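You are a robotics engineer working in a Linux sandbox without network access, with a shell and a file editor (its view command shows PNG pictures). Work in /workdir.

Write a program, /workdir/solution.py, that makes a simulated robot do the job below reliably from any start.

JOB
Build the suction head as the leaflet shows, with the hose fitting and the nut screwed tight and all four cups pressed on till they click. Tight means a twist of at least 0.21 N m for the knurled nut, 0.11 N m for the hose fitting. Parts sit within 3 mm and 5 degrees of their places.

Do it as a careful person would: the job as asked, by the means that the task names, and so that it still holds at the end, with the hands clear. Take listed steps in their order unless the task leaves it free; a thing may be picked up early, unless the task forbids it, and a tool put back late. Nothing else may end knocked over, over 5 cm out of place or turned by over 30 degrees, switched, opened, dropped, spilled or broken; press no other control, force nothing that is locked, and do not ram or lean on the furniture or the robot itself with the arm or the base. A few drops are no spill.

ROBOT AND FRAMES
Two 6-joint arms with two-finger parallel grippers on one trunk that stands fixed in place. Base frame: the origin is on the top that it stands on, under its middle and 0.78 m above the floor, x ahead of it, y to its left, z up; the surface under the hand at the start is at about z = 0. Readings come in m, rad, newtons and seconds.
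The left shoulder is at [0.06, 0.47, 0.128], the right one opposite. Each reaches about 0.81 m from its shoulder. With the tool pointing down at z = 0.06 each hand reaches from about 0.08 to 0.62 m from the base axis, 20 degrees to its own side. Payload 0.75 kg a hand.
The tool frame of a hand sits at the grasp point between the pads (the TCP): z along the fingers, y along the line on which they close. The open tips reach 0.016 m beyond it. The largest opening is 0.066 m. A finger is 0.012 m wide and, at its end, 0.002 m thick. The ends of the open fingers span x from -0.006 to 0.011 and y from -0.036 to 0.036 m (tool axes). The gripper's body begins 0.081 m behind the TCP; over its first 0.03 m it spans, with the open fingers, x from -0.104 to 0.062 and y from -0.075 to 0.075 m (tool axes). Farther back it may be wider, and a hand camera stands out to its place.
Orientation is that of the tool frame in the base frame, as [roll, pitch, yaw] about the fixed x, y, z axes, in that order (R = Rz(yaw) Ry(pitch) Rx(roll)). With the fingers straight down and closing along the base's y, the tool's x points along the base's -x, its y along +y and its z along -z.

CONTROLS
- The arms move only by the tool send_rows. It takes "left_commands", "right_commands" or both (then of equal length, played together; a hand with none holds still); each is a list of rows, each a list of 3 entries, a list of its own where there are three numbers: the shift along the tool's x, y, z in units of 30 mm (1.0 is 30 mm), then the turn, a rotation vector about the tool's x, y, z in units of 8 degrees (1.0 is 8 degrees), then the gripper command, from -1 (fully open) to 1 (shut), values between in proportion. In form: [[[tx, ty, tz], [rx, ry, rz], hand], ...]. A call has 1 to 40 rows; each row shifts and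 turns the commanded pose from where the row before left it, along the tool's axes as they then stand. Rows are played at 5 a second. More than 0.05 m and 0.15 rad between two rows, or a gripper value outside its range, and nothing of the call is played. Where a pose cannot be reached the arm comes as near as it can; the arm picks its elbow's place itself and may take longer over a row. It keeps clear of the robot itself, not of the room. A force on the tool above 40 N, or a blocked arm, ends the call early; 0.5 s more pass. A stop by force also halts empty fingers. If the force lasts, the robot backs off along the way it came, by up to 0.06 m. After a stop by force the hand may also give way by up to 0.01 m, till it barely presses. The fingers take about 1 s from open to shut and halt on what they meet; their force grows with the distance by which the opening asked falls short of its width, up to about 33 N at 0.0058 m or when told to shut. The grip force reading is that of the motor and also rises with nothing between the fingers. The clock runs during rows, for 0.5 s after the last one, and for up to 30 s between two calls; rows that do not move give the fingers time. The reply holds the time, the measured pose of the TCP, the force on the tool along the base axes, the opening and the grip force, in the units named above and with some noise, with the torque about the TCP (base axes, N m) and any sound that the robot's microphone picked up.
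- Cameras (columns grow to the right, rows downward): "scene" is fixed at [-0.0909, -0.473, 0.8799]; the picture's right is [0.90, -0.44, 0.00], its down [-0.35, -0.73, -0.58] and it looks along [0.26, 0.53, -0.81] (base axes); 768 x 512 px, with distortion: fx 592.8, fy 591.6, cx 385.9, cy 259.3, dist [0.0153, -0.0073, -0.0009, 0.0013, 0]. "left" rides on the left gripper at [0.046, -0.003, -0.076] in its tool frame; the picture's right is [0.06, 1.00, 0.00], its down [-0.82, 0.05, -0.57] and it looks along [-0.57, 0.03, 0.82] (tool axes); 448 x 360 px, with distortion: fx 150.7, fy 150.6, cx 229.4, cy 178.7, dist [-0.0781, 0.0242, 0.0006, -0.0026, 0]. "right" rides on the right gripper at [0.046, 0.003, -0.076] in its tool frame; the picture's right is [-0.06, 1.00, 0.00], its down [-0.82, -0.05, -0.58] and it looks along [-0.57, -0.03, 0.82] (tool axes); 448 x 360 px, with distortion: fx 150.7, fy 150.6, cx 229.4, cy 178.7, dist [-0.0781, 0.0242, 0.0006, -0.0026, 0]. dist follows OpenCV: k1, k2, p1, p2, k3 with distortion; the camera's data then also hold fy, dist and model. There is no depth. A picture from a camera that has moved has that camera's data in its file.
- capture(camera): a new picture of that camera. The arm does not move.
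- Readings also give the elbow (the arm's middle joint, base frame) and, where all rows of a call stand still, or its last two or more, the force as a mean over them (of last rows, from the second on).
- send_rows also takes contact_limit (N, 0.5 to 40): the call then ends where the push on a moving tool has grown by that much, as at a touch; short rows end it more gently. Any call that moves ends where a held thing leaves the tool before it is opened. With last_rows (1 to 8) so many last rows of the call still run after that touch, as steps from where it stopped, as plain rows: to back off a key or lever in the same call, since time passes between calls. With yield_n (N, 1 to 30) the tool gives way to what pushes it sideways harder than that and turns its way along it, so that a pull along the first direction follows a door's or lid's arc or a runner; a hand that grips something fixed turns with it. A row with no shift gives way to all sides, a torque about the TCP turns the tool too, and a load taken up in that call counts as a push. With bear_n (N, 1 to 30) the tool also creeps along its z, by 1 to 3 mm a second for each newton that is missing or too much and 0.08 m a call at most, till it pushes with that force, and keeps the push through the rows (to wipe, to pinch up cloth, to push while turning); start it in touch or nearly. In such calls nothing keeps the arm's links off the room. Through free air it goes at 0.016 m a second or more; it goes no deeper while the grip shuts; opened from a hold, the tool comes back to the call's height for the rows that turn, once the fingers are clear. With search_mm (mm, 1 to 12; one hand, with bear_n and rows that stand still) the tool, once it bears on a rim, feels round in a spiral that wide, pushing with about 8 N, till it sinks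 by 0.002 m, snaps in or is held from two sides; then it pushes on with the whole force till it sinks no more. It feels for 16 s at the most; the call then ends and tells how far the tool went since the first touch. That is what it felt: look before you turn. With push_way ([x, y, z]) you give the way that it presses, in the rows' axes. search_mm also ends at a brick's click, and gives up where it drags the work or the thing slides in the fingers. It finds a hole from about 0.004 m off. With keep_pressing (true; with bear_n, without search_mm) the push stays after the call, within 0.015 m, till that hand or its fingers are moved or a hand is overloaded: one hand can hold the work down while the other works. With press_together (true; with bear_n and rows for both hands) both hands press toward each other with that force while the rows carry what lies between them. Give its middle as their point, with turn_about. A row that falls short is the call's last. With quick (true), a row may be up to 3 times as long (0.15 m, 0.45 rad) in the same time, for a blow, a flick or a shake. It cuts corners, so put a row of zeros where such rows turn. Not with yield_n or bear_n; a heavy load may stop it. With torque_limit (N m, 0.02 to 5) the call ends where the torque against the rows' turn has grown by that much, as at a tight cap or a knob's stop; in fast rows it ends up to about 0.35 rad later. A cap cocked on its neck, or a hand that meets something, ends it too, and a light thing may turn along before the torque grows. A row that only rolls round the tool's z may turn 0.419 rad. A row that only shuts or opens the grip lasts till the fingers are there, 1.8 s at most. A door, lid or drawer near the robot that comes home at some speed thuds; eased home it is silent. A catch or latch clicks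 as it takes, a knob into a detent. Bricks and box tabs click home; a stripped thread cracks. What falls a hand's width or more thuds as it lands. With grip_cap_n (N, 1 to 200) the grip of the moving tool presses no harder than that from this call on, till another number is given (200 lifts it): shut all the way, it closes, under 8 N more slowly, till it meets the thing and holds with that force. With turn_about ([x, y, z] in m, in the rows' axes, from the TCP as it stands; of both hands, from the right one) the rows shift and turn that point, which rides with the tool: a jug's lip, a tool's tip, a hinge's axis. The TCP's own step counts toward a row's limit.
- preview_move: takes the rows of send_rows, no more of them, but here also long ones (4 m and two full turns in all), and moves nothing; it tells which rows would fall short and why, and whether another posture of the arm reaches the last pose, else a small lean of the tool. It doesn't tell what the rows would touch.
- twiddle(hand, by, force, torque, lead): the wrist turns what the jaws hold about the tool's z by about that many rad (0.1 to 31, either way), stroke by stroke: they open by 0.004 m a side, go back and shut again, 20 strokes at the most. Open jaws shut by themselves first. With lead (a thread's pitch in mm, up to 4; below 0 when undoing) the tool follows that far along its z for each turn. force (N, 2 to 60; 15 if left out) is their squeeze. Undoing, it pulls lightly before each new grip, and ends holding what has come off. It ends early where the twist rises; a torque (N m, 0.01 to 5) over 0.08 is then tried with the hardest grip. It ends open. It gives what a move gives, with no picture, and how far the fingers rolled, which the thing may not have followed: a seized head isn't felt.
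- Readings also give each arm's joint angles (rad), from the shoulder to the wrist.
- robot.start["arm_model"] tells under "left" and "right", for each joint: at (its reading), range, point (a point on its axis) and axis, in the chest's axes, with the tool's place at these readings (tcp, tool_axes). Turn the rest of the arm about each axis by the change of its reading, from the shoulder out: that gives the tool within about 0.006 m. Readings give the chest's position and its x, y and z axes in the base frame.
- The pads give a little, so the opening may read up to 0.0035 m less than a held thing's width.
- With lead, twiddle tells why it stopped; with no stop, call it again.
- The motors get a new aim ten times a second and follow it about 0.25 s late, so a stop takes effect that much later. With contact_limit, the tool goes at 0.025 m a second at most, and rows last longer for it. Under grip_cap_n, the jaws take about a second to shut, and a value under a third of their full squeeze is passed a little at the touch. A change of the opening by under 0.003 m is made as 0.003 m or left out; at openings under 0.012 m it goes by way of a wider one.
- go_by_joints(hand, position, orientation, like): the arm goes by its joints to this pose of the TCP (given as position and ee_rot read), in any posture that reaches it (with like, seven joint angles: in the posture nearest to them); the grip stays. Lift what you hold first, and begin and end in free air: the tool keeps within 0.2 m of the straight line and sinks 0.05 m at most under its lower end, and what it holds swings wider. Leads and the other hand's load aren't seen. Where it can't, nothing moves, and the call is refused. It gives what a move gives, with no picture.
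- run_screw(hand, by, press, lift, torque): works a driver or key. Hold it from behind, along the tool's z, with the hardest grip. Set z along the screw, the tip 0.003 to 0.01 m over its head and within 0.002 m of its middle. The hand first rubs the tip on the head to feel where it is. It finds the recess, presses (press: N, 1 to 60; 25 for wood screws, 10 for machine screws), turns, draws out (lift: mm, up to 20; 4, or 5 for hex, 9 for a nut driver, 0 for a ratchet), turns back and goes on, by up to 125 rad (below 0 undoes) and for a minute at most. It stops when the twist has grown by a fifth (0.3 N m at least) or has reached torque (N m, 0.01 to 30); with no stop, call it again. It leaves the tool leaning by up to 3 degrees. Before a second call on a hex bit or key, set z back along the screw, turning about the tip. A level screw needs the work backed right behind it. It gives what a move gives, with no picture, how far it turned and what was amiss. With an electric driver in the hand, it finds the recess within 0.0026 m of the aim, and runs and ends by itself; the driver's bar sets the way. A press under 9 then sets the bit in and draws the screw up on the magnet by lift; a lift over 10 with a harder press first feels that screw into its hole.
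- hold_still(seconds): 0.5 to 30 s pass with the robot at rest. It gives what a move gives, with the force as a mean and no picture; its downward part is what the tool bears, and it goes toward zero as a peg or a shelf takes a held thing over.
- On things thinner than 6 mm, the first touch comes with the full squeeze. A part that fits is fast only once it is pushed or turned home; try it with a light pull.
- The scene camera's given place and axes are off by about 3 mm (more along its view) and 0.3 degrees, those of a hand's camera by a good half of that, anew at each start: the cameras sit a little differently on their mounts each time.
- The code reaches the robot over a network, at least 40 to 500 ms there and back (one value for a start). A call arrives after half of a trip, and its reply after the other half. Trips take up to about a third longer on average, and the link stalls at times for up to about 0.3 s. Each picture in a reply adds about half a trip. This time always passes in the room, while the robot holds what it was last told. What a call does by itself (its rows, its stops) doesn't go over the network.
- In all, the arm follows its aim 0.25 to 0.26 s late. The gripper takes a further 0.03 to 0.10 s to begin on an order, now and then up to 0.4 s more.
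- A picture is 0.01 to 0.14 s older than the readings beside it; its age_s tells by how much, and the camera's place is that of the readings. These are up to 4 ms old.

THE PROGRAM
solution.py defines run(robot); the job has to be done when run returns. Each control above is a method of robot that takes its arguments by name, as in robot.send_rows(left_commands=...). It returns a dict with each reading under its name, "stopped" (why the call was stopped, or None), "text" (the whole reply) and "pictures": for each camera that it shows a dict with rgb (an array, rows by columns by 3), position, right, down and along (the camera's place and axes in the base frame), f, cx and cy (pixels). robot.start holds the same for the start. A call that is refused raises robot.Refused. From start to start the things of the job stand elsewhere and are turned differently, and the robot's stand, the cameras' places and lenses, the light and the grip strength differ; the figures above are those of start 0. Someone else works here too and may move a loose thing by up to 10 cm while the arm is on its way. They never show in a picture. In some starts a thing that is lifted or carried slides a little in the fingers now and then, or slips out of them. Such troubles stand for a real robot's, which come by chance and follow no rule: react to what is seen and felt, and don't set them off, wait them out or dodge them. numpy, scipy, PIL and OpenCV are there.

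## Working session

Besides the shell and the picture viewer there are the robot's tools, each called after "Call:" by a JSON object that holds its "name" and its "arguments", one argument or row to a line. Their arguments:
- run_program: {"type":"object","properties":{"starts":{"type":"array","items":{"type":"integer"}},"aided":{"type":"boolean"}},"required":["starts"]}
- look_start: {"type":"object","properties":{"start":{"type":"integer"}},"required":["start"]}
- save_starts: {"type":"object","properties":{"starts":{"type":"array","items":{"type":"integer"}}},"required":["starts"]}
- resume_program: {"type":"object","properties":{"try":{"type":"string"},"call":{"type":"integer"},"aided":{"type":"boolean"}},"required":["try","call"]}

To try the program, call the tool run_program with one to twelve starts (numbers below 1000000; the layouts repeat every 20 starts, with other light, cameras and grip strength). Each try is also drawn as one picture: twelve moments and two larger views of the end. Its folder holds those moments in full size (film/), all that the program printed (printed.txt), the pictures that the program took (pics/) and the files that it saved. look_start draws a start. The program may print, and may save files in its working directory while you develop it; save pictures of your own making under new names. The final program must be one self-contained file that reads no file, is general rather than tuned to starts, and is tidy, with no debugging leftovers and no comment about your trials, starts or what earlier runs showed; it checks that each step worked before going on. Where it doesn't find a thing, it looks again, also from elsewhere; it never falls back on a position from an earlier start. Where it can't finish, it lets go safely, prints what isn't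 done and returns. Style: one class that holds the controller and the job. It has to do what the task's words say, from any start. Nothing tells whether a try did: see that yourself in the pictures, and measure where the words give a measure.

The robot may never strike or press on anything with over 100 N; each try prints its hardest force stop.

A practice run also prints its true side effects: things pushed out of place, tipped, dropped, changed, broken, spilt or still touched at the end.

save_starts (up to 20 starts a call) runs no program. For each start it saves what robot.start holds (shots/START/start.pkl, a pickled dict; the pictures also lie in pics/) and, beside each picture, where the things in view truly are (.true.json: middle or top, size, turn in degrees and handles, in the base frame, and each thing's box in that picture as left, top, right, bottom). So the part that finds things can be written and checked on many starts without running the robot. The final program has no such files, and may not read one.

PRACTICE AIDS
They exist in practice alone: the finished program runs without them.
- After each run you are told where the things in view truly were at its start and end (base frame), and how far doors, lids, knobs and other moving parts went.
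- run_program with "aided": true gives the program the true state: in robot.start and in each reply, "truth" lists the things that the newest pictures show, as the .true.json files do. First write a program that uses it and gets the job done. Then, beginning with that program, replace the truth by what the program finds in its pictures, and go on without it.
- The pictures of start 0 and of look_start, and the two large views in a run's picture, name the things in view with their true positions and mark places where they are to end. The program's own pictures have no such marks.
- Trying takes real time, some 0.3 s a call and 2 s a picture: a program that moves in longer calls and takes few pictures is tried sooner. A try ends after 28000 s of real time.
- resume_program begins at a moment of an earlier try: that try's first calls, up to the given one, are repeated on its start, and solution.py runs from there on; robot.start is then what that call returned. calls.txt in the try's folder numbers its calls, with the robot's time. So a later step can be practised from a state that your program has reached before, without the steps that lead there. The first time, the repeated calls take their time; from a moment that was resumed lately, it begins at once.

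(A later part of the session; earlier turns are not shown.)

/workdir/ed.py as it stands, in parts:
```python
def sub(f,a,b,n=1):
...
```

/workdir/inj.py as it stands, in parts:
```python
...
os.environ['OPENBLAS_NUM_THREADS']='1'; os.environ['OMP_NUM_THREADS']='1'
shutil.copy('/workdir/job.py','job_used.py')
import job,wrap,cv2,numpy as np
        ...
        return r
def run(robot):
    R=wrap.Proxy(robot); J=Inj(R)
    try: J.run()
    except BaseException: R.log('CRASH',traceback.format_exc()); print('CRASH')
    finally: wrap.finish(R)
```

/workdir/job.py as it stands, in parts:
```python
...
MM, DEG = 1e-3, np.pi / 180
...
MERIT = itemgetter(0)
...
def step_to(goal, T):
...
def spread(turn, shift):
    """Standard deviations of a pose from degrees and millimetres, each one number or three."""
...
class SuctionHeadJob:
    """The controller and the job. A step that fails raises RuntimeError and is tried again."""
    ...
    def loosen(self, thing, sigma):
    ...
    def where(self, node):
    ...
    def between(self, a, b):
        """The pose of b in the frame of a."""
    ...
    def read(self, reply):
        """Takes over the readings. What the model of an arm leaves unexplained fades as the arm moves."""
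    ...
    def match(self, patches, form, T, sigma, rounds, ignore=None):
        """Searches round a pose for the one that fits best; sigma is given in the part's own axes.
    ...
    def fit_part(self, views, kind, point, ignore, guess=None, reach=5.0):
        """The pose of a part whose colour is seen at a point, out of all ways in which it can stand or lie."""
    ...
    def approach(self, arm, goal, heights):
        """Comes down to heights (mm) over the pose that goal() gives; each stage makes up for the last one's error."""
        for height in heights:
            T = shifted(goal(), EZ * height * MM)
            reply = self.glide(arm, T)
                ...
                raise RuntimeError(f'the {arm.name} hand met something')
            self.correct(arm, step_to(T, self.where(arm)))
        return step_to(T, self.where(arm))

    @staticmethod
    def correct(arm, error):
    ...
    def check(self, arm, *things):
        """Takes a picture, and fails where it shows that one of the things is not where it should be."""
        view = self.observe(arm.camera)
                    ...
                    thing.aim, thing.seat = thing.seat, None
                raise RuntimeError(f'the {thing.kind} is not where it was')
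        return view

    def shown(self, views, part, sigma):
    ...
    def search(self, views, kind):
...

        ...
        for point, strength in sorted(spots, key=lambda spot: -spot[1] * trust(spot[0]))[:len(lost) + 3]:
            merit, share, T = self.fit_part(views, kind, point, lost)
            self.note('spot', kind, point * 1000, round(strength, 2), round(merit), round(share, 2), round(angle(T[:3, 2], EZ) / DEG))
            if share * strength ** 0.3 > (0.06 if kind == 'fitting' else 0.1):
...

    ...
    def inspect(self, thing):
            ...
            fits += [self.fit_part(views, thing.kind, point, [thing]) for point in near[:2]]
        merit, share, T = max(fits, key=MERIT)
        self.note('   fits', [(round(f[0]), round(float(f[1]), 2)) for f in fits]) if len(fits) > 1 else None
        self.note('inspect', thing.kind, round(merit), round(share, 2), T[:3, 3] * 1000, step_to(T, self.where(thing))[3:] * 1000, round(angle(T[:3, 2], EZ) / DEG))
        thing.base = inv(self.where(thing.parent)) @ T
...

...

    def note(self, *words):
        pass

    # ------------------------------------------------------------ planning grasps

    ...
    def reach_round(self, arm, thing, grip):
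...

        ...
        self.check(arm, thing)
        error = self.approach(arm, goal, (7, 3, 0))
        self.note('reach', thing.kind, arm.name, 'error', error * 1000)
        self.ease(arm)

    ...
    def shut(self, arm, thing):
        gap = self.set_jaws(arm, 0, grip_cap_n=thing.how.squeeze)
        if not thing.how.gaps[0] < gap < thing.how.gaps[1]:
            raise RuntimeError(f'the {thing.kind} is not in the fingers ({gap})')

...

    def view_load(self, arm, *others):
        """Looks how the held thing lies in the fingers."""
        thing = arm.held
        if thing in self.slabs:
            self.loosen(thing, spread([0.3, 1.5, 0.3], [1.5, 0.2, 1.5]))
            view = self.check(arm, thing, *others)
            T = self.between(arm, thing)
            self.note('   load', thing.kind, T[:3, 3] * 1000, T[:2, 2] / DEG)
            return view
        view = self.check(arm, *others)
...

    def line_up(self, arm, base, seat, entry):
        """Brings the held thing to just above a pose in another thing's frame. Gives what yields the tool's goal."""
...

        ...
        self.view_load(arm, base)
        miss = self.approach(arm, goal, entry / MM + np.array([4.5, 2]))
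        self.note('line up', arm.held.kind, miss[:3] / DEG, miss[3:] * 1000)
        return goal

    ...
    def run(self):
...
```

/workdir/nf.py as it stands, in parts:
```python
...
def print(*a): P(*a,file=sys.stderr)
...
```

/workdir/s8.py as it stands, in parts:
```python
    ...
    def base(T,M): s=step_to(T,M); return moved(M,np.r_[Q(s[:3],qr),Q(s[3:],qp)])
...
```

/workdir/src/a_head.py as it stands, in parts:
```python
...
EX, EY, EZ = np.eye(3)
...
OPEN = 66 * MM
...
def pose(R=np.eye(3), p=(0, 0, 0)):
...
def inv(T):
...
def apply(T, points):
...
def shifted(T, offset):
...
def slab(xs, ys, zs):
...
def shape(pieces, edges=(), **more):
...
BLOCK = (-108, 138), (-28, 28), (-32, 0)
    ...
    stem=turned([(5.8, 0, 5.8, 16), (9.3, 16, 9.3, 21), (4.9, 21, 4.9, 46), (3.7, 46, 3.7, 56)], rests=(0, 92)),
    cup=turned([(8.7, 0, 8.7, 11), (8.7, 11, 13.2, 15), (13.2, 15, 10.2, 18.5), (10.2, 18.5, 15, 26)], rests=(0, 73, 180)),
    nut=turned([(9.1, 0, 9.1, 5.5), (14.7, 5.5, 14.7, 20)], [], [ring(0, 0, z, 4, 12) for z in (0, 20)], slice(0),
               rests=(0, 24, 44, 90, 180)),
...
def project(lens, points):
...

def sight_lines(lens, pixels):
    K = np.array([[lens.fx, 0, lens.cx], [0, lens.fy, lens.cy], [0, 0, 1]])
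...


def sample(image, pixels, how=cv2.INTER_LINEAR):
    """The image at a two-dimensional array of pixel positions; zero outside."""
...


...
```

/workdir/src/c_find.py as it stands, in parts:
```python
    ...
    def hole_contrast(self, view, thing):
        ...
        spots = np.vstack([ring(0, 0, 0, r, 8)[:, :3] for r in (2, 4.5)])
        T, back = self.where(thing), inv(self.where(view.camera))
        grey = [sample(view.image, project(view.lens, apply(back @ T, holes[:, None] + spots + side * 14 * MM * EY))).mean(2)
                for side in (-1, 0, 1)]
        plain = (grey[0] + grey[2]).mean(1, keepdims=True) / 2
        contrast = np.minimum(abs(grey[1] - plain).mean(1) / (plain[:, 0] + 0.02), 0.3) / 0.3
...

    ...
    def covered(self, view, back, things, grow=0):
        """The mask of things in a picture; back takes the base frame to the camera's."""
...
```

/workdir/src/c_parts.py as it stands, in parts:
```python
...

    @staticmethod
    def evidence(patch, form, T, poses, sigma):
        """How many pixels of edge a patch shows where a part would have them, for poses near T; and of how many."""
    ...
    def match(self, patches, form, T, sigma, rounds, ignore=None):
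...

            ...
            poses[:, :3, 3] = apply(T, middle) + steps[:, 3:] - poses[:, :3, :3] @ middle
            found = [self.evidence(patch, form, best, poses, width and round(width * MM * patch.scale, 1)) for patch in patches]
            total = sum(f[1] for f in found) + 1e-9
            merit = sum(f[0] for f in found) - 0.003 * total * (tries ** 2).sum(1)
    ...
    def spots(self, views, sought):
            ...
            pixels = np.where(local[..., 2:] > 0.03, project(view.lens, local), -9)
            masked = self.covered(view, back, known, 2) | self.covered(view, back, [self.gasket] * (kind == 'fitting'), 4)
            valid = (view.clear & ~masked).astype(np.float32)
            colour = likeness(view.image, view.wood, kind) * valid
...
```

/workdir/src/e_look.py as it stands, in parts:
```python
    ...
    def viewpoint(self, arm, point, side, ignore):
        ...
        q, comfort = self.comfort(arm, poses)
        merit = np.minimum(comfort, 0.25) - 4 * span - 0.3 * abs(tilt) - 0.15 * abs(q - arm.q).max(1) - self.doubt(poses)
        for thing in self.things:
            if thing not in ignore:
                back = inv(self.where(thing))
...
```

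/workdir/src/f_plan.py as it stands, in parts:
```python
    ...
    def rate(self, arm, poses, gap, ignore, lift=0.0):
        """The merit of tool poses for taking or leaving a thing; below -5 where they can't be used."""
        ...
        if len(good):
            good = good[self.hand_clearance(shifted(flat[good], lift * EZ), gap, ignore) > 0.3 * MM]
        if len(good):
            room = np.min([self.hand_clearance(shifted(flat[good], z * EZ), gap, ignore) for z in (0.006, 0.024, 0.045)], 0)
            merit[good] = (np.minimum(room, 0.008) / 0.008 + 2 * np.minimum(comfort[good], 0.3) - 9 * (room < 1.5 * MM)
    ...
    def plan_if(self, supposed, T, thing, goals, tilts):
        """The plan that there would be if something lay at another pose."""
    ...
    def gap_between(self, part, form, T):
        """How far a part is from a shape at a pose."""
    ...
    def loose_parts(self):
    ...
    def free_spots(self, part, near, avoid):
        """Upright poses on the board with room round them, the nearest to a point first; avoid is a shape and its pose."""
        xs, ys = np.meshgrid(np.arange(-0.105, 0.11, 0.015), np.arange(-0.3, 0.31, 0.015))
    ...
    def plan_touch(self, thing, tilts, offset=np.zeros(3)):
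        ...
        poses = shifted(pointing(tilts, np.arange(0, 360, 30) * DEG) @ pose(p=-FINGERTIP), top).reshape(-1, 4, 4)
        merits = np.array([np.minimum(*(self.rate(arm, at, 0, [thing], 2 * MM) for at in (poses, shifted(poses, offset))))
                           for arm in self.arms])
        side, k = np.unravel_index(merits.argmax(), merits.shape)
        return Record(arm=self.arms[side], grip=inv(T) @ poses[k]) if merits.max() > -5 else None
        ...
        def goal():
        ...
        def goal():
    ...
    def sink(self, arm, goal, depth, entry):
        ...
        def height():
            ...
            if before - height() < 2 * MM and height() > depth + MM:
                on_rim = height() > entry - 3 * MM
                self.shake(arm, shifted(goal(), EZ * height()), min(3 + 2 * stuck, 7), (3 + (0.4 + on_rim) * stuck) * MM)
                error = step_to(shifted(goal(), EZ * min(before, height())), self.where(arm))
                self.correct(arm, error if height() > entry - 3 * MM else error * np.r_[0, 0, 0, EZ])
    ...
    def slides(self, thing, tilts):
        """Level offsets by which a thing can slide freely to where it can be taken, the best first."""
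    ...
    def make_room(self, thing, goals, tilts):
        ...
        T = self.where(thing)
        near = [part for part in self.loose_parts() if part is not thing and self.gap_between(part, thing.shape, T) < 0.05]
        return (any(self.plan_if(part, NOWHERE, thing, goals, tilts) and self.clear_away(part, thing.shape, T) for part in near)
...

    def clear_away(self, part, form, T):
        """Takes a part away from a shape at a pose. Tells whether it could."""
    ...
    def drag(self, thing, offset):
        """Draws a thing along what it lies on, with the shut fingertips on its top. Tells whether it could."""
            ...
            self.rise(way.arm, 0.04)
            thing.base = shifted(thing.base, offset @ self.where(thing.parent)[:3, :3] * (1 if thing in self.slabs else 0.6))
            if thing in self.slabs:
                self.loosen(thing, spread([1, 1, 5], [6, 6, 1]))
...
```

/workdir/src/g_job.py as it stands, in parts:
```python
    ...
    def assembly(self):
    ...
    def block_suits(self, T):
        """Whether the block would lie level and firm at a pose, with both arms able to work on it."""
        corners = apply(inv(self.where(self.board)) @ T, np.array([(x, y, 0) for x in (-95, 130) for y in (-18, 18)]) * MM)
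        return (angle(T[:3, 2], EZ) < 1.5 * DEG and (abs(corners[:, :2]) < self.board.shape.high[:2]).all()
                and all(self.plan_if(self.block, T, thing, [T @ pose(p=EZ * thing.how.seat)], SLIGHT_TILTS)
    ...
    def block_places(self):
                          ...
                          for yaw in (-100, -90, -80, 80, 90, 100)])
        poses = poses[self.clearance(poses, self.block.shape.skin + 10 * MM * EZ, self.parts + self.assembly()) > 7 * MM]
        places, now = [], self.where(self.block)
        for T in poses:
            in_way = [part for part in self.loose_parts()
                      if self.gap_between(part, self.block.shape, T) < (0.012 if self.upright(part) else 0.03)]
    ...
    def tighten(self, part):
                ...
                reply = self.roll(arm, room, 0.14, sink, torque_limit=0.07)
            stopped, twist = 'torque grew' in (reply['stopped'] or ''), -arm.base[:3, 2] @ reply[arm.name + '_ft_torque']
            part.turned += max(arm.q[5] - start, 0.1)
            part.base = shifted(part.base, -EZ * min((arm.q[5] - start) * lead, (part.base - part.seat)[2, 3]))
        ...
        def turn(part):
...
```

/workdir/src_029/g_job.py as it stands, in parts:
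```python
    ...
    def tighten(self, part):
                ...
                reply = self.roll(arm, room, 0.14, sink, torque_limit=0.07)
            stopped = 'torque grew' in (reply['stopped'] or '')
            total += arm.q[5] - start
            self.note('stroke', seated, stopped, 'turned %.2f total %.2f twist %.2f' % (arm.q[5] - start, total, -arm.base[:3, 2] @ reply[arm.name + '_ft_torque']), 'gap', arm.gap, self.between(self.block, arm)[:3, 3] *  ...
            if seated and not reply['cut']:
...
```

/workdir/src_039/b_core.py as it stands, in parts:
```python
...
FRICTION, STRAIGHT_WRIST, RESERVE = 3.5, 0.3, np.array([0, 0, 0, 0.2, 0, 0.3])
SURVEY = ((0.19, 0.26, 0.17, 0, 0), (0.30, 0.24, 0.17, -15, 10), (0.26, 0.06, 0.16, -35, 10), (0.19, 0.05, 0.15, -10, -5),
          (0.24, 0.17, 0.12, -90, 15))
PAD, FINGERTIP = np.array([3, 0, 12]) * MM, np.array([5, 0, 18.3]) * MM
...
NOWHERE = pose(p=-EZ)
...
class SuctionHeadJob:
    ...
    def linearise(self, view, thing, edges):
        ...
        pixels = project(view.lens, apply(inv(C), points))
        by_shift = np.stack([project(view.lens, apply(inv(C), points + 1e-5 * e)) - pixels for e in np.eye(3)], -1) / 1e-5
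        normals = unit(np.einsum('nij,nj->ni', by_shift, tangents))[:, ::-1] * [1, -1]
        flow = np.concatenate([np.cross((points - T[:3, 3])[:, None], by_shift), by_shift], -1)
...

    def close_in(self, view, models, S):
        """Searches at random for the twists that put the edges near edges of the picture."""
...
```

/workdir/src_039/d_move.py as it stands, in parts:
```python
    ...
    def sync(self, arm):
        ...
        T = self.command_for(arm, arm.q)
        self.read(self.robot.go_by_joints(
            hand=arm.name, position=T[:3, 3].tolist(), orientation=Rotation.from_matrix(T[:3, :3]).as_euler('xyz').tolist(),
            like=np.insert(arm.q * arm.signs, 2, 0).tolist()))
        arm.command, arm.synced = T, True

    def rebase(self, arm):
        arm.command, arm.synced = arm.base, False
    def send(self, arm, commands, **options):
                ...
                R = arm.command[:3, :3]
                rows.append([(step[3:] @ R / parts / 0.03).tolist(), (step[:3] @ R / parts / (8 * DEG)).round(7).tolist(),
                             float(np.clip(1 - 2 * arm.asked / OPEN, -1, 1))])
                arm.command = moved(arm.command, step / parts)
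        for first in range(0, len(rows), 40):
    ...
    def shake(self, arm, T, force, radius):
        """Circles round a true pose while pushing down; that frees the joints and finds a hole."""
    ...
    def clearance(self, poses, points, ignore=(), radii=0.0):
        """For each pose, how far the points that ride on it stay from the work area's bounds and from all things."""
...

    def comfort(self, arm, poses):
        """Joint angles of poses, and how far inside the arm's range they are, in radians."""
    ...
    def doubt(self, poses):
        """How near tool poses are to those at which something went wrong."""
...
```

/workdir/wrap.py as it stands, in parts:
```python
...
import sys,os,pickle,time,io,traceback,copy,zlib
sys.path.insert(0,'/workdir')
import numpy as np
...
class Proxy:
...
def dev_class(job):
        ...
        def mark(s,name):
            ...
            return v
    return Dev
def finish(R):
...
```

```bash
cd /workdir && cat > /tmp/e.py <<'E'
import sys; sys.path.insert(0,'/workdir')
from ed import *
sub('d_move.py',"""            self.correct(arm, step_to(T, self.where(arm)))
        return step_to(T, self.where(arm))
""","""            self.correct(arm, step_to(T, self.where(arm)))
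        self.note('   approach', arm.name, height, step_to(T, self.where(arm))[3:] * 1000)
""")
sub('f_plan.py',"""        error = self.approach(arm, goal, (7, 3, 0))
        self.note('reach', thing.kind, arm.name, 'error', error * 1000)
""","""        self.approach(arm, goal, (7, 3, 0))
""")
sub('f_plan.py',"""        miss = self.approach(arm, goal, entry / MM + np.array([4.5, 2]))
        self.note('line up', arm.held.kind, miss[:3] / DEG, miss[3:] * 1000)
""","""        self.approach(arm, goal, entry / MM + np.array([4.5, 2]))
        self.note('line up', arm.held.kind)
""")
sub('f_plan.py',"is not in the fingers ({gap})'","is not in the fingers'")
sub('f_plan.py',"        if not thing.how.gaps[0] < gap <","        self.note('   shut', gap * 1000)\n        if not thing.how.gaps[0] < gap <")
between('f_plan.py',"    def view_load(","    def line_up(",'''    def view_load(self, arm, *others):
        """Checks other things and, with a large thing in the hand, looks how it lies in the fingers."""
        large = [arm.held] if arm.held in self.slabs else []
        for thing in large:
            self.loosen(thing, spread([0.3, 1.5, 0.3], [1.5, 0.2, 1.5]))
        self.check(arm, *large, *others)
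        self.note('   load', arm.held.kind, self.between(arm, arm.held)[:3, 3] * 1000, self.between(arm, arm.held)[:2, 2] / DEG) if large else None

''')
sub('e_look.py',"""                raise RuntimeError(f'the {thing.kind} is not where it was')
        return view
""","""                raise RuntimeError(f'the {thing.kind} is not where it was')
""")
sub('e_look.py',"        merit, share, T = max(fits, key=MERIT)","        _, share, T = max(fits, key=MERIT)")
sub('e_look.py',"self.note('inspect', thing.kind, round(merit),","self.note('inspect', thing.kind, round(max(fits, key=MERIT)[0]),")
sub('e_look.py',"            merit, share, T = self.fit_part(views, kind, point, lost)","            _, share, T = self.fit_part(views, kind, point, lost)")
sub('e_look.py',"round(strength, 2), round(merit),","round(strength, 2), round(_),")
E
python3 /tmp/e.py && cat > mkfinal.py <<'E'
import re,subprocess,ast
subprocess.run('/workdir/build.sh',check=True)
s=open('/workdir/job.py').read()
s=s.replace("\n    def note(self, *words):\n        pass\n","")
s=''.join(l for l in s.splitlines(True) if not re.match(r'\s*self\.(note|mark)\(',l))
s+="\n\ndef run(robot):\n    SuctionHeadJob(robot).run()\n"
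assert 'note' not in s and 'mark(' not in s
open('/workdir/final.py','w').write(s)
tree=ast.parse(s)
for n,l in enumerate(s.splitlines(),1):
    if len(l)>120: print('LONG',n,len(l),l.strip()[:60])
for f in ast.walk(tree):
    if isinstance(f,ast.FunctionDef):
        st={n.id for n in ast.walk(f) if isinstance(n,ast.Name) and isinstance(n.ctx,ast.Store)}|{a.arg for a in f.args.args}
        ld={n.id for n in ast.walk(f) if isinstance(n,ast.Name) and isinstance(n.ctx,ast.Load)}
        if st-ld-{'_'}: print('UNUSED in',f.name,st-ld-{'_'})
        if len(re.findall(r'\b'+f.name+r'\b',s))<2: print('UNUSED def',f.name)
for n in tree.body:
    if isinstance(n,ast.Assign):
        for t in ast.walk(n.targets[0]):
            if isinstance(t,ast.Name) and len(re.findall(r'\b'+t.id+r'\b',s))<2: print('UNUSED const',t.id)
attrs={n.attr for n in ast.walk(tree) if isinstance(n,ast.Attribute) and isinstance(n.ctx,ast.Load)}
stored={n.attr for n in ast.walk(tree) if isinstance(n,ast.Attribute) and isinstance(n.ctx,ast.Store)}|{k.arg for n in ast.walk(tree) if isinstance(n,ast.Call) and getattr(n.func,'id','')=='Record' for k in n.keywords if k.arg}
print('attrs never read',stored-attrs); print(len(s.splitlines()),'lines')
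E
python3 mkfinal.py; grep -n "return v" wrap.py
```

```text
LONG 186 123 cup=turned([(8.7, 0, 8.7, 11), (8.7, 11, 13.2, 15), (13.2, 1
LONG 413 122 SURVEY = ((0.19, 0.26, 0.17, 0, 0), (0.30, 0.24, 0.17, -15, 
LONG 657 122 by_shift = np.stack([project(view.lens, apply(inv(C), points
LONG 777 125 grey = [sample(view.image, project(view.lens, apply(back @ T
LONG 891 128 found = [self.evidence(patch, form, best, poses, width and r
LONG 951 122 masked = self.covered(view, back, known, 2) | self.covered(v
LONG 996 124 hand=arm.name, position=T[:3, 3].tolist(), orientation=Rotat
LONG 1012 122 rows.append([(step[3:] @ R / parts / 0.03).tolist(), (step[:
LONG 1255 121 merit = np.minimum(comfort, 0.25) - 4 * span - 0.3 * abs(til
LONG 1396 124 room = np.min([self.hand_clearance(shifted(flat[good], z * E
LONG 1450 123 """Upright poses on the board with room round them, the near
LONG 1469 122 merits = np.array([np.minimum(*(self.rate(arm, at, 0, [thing
LONG 1565 121 self.shake(arm, shifted(goal(), EZ * height()), min(3 + 2 * 
LONG 1638 123 near = [part for part in self.loose_parts() if part is not t
LONG 1639 128 return (any(self.plan_if(part, NOWHERE, thing, goals, tilts)
LONG 1656 125 thing.base = shifted(thing.base, offset @ self.where(thing.p
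LONG 1668 123 corners = apply(inv(self.where(self.board)) @ T, np.array([(
LONG 1679 121 poses = poses[self.clearance(poses, self.block.shape.skin + 
LONG 1807 121 stopped, twist = 'torque grew' in (reply['stopped'] or ''), 
UNUSED def sight_lines
UNUSED def __init__
UNUSED in close_in {'self'}
UNUSED in rebase {'self'}
UNUSED in comfort {'self'}
attrs never read set()
1958 lines
57:            return v
```

```bash
cd /workdir && cat > /tmp/e.py <<'E'
import sys; sys.path.insert(0,'/workdir')
from ed import *
between('a_head.py',"def sight_lines(","def sample(","")
sub('a_head.py',"(10.2, 18.5, 15, 26)], rests=(0, 73, 180)),","(10.2, 18.5, 15, 26)],\n               rests=(0, 73, 180)),")
sub('b_core.py',"(0.26, 0.06, 0.16, -35, 10), (0.19, 0.05, 0.15, -10, -5),\n          (0.24,","(0.26, 0.06, 0.16, -35, 10),\n          (0.19, 0.05, 0.15, -10, -5), (0.24,")
sub('b_core.py',"SURVEY = (","# Where the left hand looks from in a survey: x, y, z, and yaw and tilt in degrees. The right hand mirrors it.\nSURVEY = (")
sub('b_core.py',"""        by_shift = np.stack([project(view.lens, apply(inv(C), points + 1e-5 * e)) - pixels for e in np.eye(3)], -1) / 1e-5
""","""        by_shift = np.stack([(project(view.lens, apply(inv(C), points + 1e-5 * e)) - pixels) / 1e-5
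                             for e in np.eye(3)], -1)
""")
sub('b_core.py',"    def close_in(self, view,","    @staticmethod\n    def close_in(view,")
sub('c_find.py',"""        T, back = self.where(thing), inv(self.where(view.camera))
        grey = [sample(view.image, project(view.lens, apply(back @ T, holes[:, None] + spots + side * 14 * MM * EY))).mean(2)
                for side in (-1, 0, 1)]
""","""        T, to_camera = self.where(thing), self.between(view.camera, thing)
        grey = [sample(view.image, project(view.lens, apply(to_camera, holes[:, None] + spots + y * MM * EY))).mean(2)
                for y in (-14, 0, 14)]
""")
sub('c_parts.py',"width and round(width * MM * patch.scale, 1)) for patch in patches]","width and round(width * MM * patch.scale, 1))\n                     for patch in patches]")
sub('c_parts.py',"""            masked = self.covered(view, back, known, 2) | self.covered(view, back, [self.gasket] * (kind == 'fitting'), 4)
""","""            masked = self.covered(view, back, known, 2)
            if kind == 'fitting':
                masked |= self.covered(view, back, [self.gasket], 4)
""")
sub('d_move.py',"""        self.read(self.robot.go_by_joints(
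            hand=arm.name, position=T[:3, 3].tolist(), orientation=Rotation.from_matrix(T[:3, :3]).as_euler('xyz').tolist(),
            like=np.insert(arm.q * arm.signs, 2, 0).tolist()))
""","""        self.read(self.robot.go_by_joints(hand=arm.name, position=T[:3, 3].tolist(),
                                          orientation=Rotation.from_matrix(T[:3, :3]).as_euler('xyz').tolist(),
                                          like=np.insert(arm.q * arm.signs, 2, 0).tolist()))
""")
sub('d_move.py',"    def rebase(self, arm):","    @staticmethod\n    def rebase(arm):")
sub('d_move.py',"    def comfort(self, arm,","    @staticmethod\n    def comfort(arm,")
sub('d_move.py',"""                rows.append([(step[3:] @ R / parts / 0.03).tolist(), (step[:3] @ R / parts / (8 * DEG)).round(7).tolist(),
                             float(np.clip(1 - 2 * arm.asked / OPEN, -1, 1))])
""","""                shift, turn = step[3:] @ R / parts / 0.03, step[:3] @ R / parts / (8 * DEG)
                rows.append([shift.tolist(), turn.round(7).tolist(), float(np.clip(1 - 2 * arm.asked / OPEN, -1, 1))])
""")
sub('e_look.py',"""        merit = np.minimum(comfort, 0.25) - 4 * span - 0.3 * abs(tilt) - 0.15 * abs(q - arm.q).max(1) - self.doubt(poses)
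""","""        merit = np.minimum(comfort, 0.25) - 4 * span - 0.3 * abs(tilt) - 0.15 * abs(q - arm.q).max(1)
        merit -= self.doubt(poses)
""")
sub('f_plan.py',"gap, ignore) for z in (0.006, 0.024, 0.045)], 0)","gap, ignore)\n                           for z in (0.006, 0.024, 0.045)], 0)")
sub('f_plan.py','"""Upright poses on the board with room round them, the nearest to a point first; avoid is a shape and its pose."""','"""Upright poses on the board with room round them, those near a point first; avoid is a shape and its pose."""')
sub('f_plan.py',"""        merits = np.array([np.minimum(*(self.rate(arm, at, 0, [thing], 2 * MM) for at in (poses, shifted(poses, offset))))
                           for arm in self.arms])
""","""        ends = np.array([poses, shifted(poses, offset)])
        merits = np.array([self.rate(arm, ends, 0, [thing], 2 * MM).min(0) for arm in self.arms])
""")
sub('f_plan.py',"""                on_rim = height() > entry - 3 * MM
                self.shake(arm, shifted(goal(), EZ * height()), min(3 + 2 * stuck, 7), (3 + (0.4 + on_rim) * stuck) * MM)
""","""                radius = (3 + stuck * (1.4 if height() > entry - 3 * MM else 0.4)) * MM
                self.shake(arm, shifted(goal(), EZ * height()), min(3 + 2 * stuck, 7), radius)
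""")
between('f_plan.py',"        near = [part for part in self.loose_parts() if part is not thing and self.gap","    def clear_away(",'''        near = [part for part in self.loose_parts()
                if part is not thing and self.gap_between(part, thing.shape, T) < 0.05]
        return (any(self.plan_if(part, NOWHERE, thing, goals, tilts) and self.clear_away(part, thing.shape, T)
                    for part in near)
                or thing is not self.block and any(self.drag(thing, offset) for offset in self.slides(thing, tilts))
                or any(self.clear_away(part, thing.shape, T) for part in near))

''')
sub('f_plan.py',"""            thing.base = shifted(thing.base, offset @ self.where(thing.parent)[:3, :3] * (1 if thing in self.slabs else 0.6))
""","""            follows = 1 if thing in self.slabs else 0.6
            thing.base = shifted(thing.base, follows * offset @ self.where(thing.parent)[:3, :3])
""")
sub('g_job.py',"""        corners = apply(inv(self.where(self.board)) @ T, np.array([(x, y, 0) for x in (-95, 130) for y in (-18, 18)]) * MM)
""","""        corners = apply(inv(self.where(self.board)) @ T, slab((-95, 130), (-18, 18), BLOCK[2]).points)
""")
sub('g_job.py',"""        poses = poses[self.clearance(poses, self.block.shape.skin + 10 * MM * EZ, self.parts + self.assembly()) > 7 * MM]
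""","""        room = self.clearance(poses, self.block.shape.skin + 10 * MM * EZ, self.parts + self.assembly())
""")
sub('g_job.py',"        for T in poses:\n            in_way","        for T in poses[room > 7 * MM]:\n            in_way")
sub('g_job.py',"""            stopped, twist = 'torque grew' in (reply['stopped'] or ''), -arm.base[:3, 2] @ reply[arm.name + '_ft_torque']
""","""            stopped = 'torque grew' in (reply['stopped'] or '')
            twist = -arm.base[:3, 2] @ reply[arm.name + '_ft_torque']
""")
between('/workdir/wrap.py',"        def view_load(","    return Dev","")
E
python3 /tmp/e.py && python3 mkfinal.py && (python3 dry.py 0 "range(0,10)" > /tmp/a.txt 2>&1 & python3 dry.py 0 "range(10,20)" > /tmp/b.txt 2>&1; wait); cat /tmp/a.txt /tmp/b.txt
```

```text
UNUSED def __init__
attrs never read set()
1967 lines
0 ok 8s moves 2 drags 0 routes 1 slips 0  
1 ok 9s moves 4 drags 0 routes 2 slips 0  
2 ok 13s moves 7 drags 0 routes 6 slips 0  
3 ok 6s moves 1 drags 0 routes 0 slips 0  
4 ok 8s moves 2 drags 0 routes 3 slips 0  
5 ok 8s moves 3 drags 0 routes 5 slips 0  
6 ok 7s moves 2 drags 0 routes 0 slips 0  
7 ok 9s moves 4 drags 0 routes 2 slips 0  
8 ok 11s moves 4 drags 0 routes 1 slips 0  
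9 ok 8s moves 3 drags 0 routes 6 slips 0  
10 ok 11s moves 4 drags 0 routes 2 slips 0  
11 ok 9s moves 3 drags 0 routes 4 slips 0  
12 ok 10s moves 5 drags 0 routes 3 slips 0  
13 ok 10s moves 6 drags 0 routes 6 slips 0  
14 ok 9s moves 4 drags 0 routes 5 slips 0  
15 ok 9s moves 5 drags 0 routes 4 slips 0  
16 ok 9s moves 4 drags 0 routes 3 slips 0  
17 ok 7s moves 1 drags 0 routes 0 slips 0  
18 ok 7s moves 3 drags 0 routes 3 slips 0  
19 ok 11s moves 7 drags 0 routes 10 slips 0  
```

```bash
cd /workdir && cp final.py solution.py && cp final.py final_040.py
```

```text
(no output)
```

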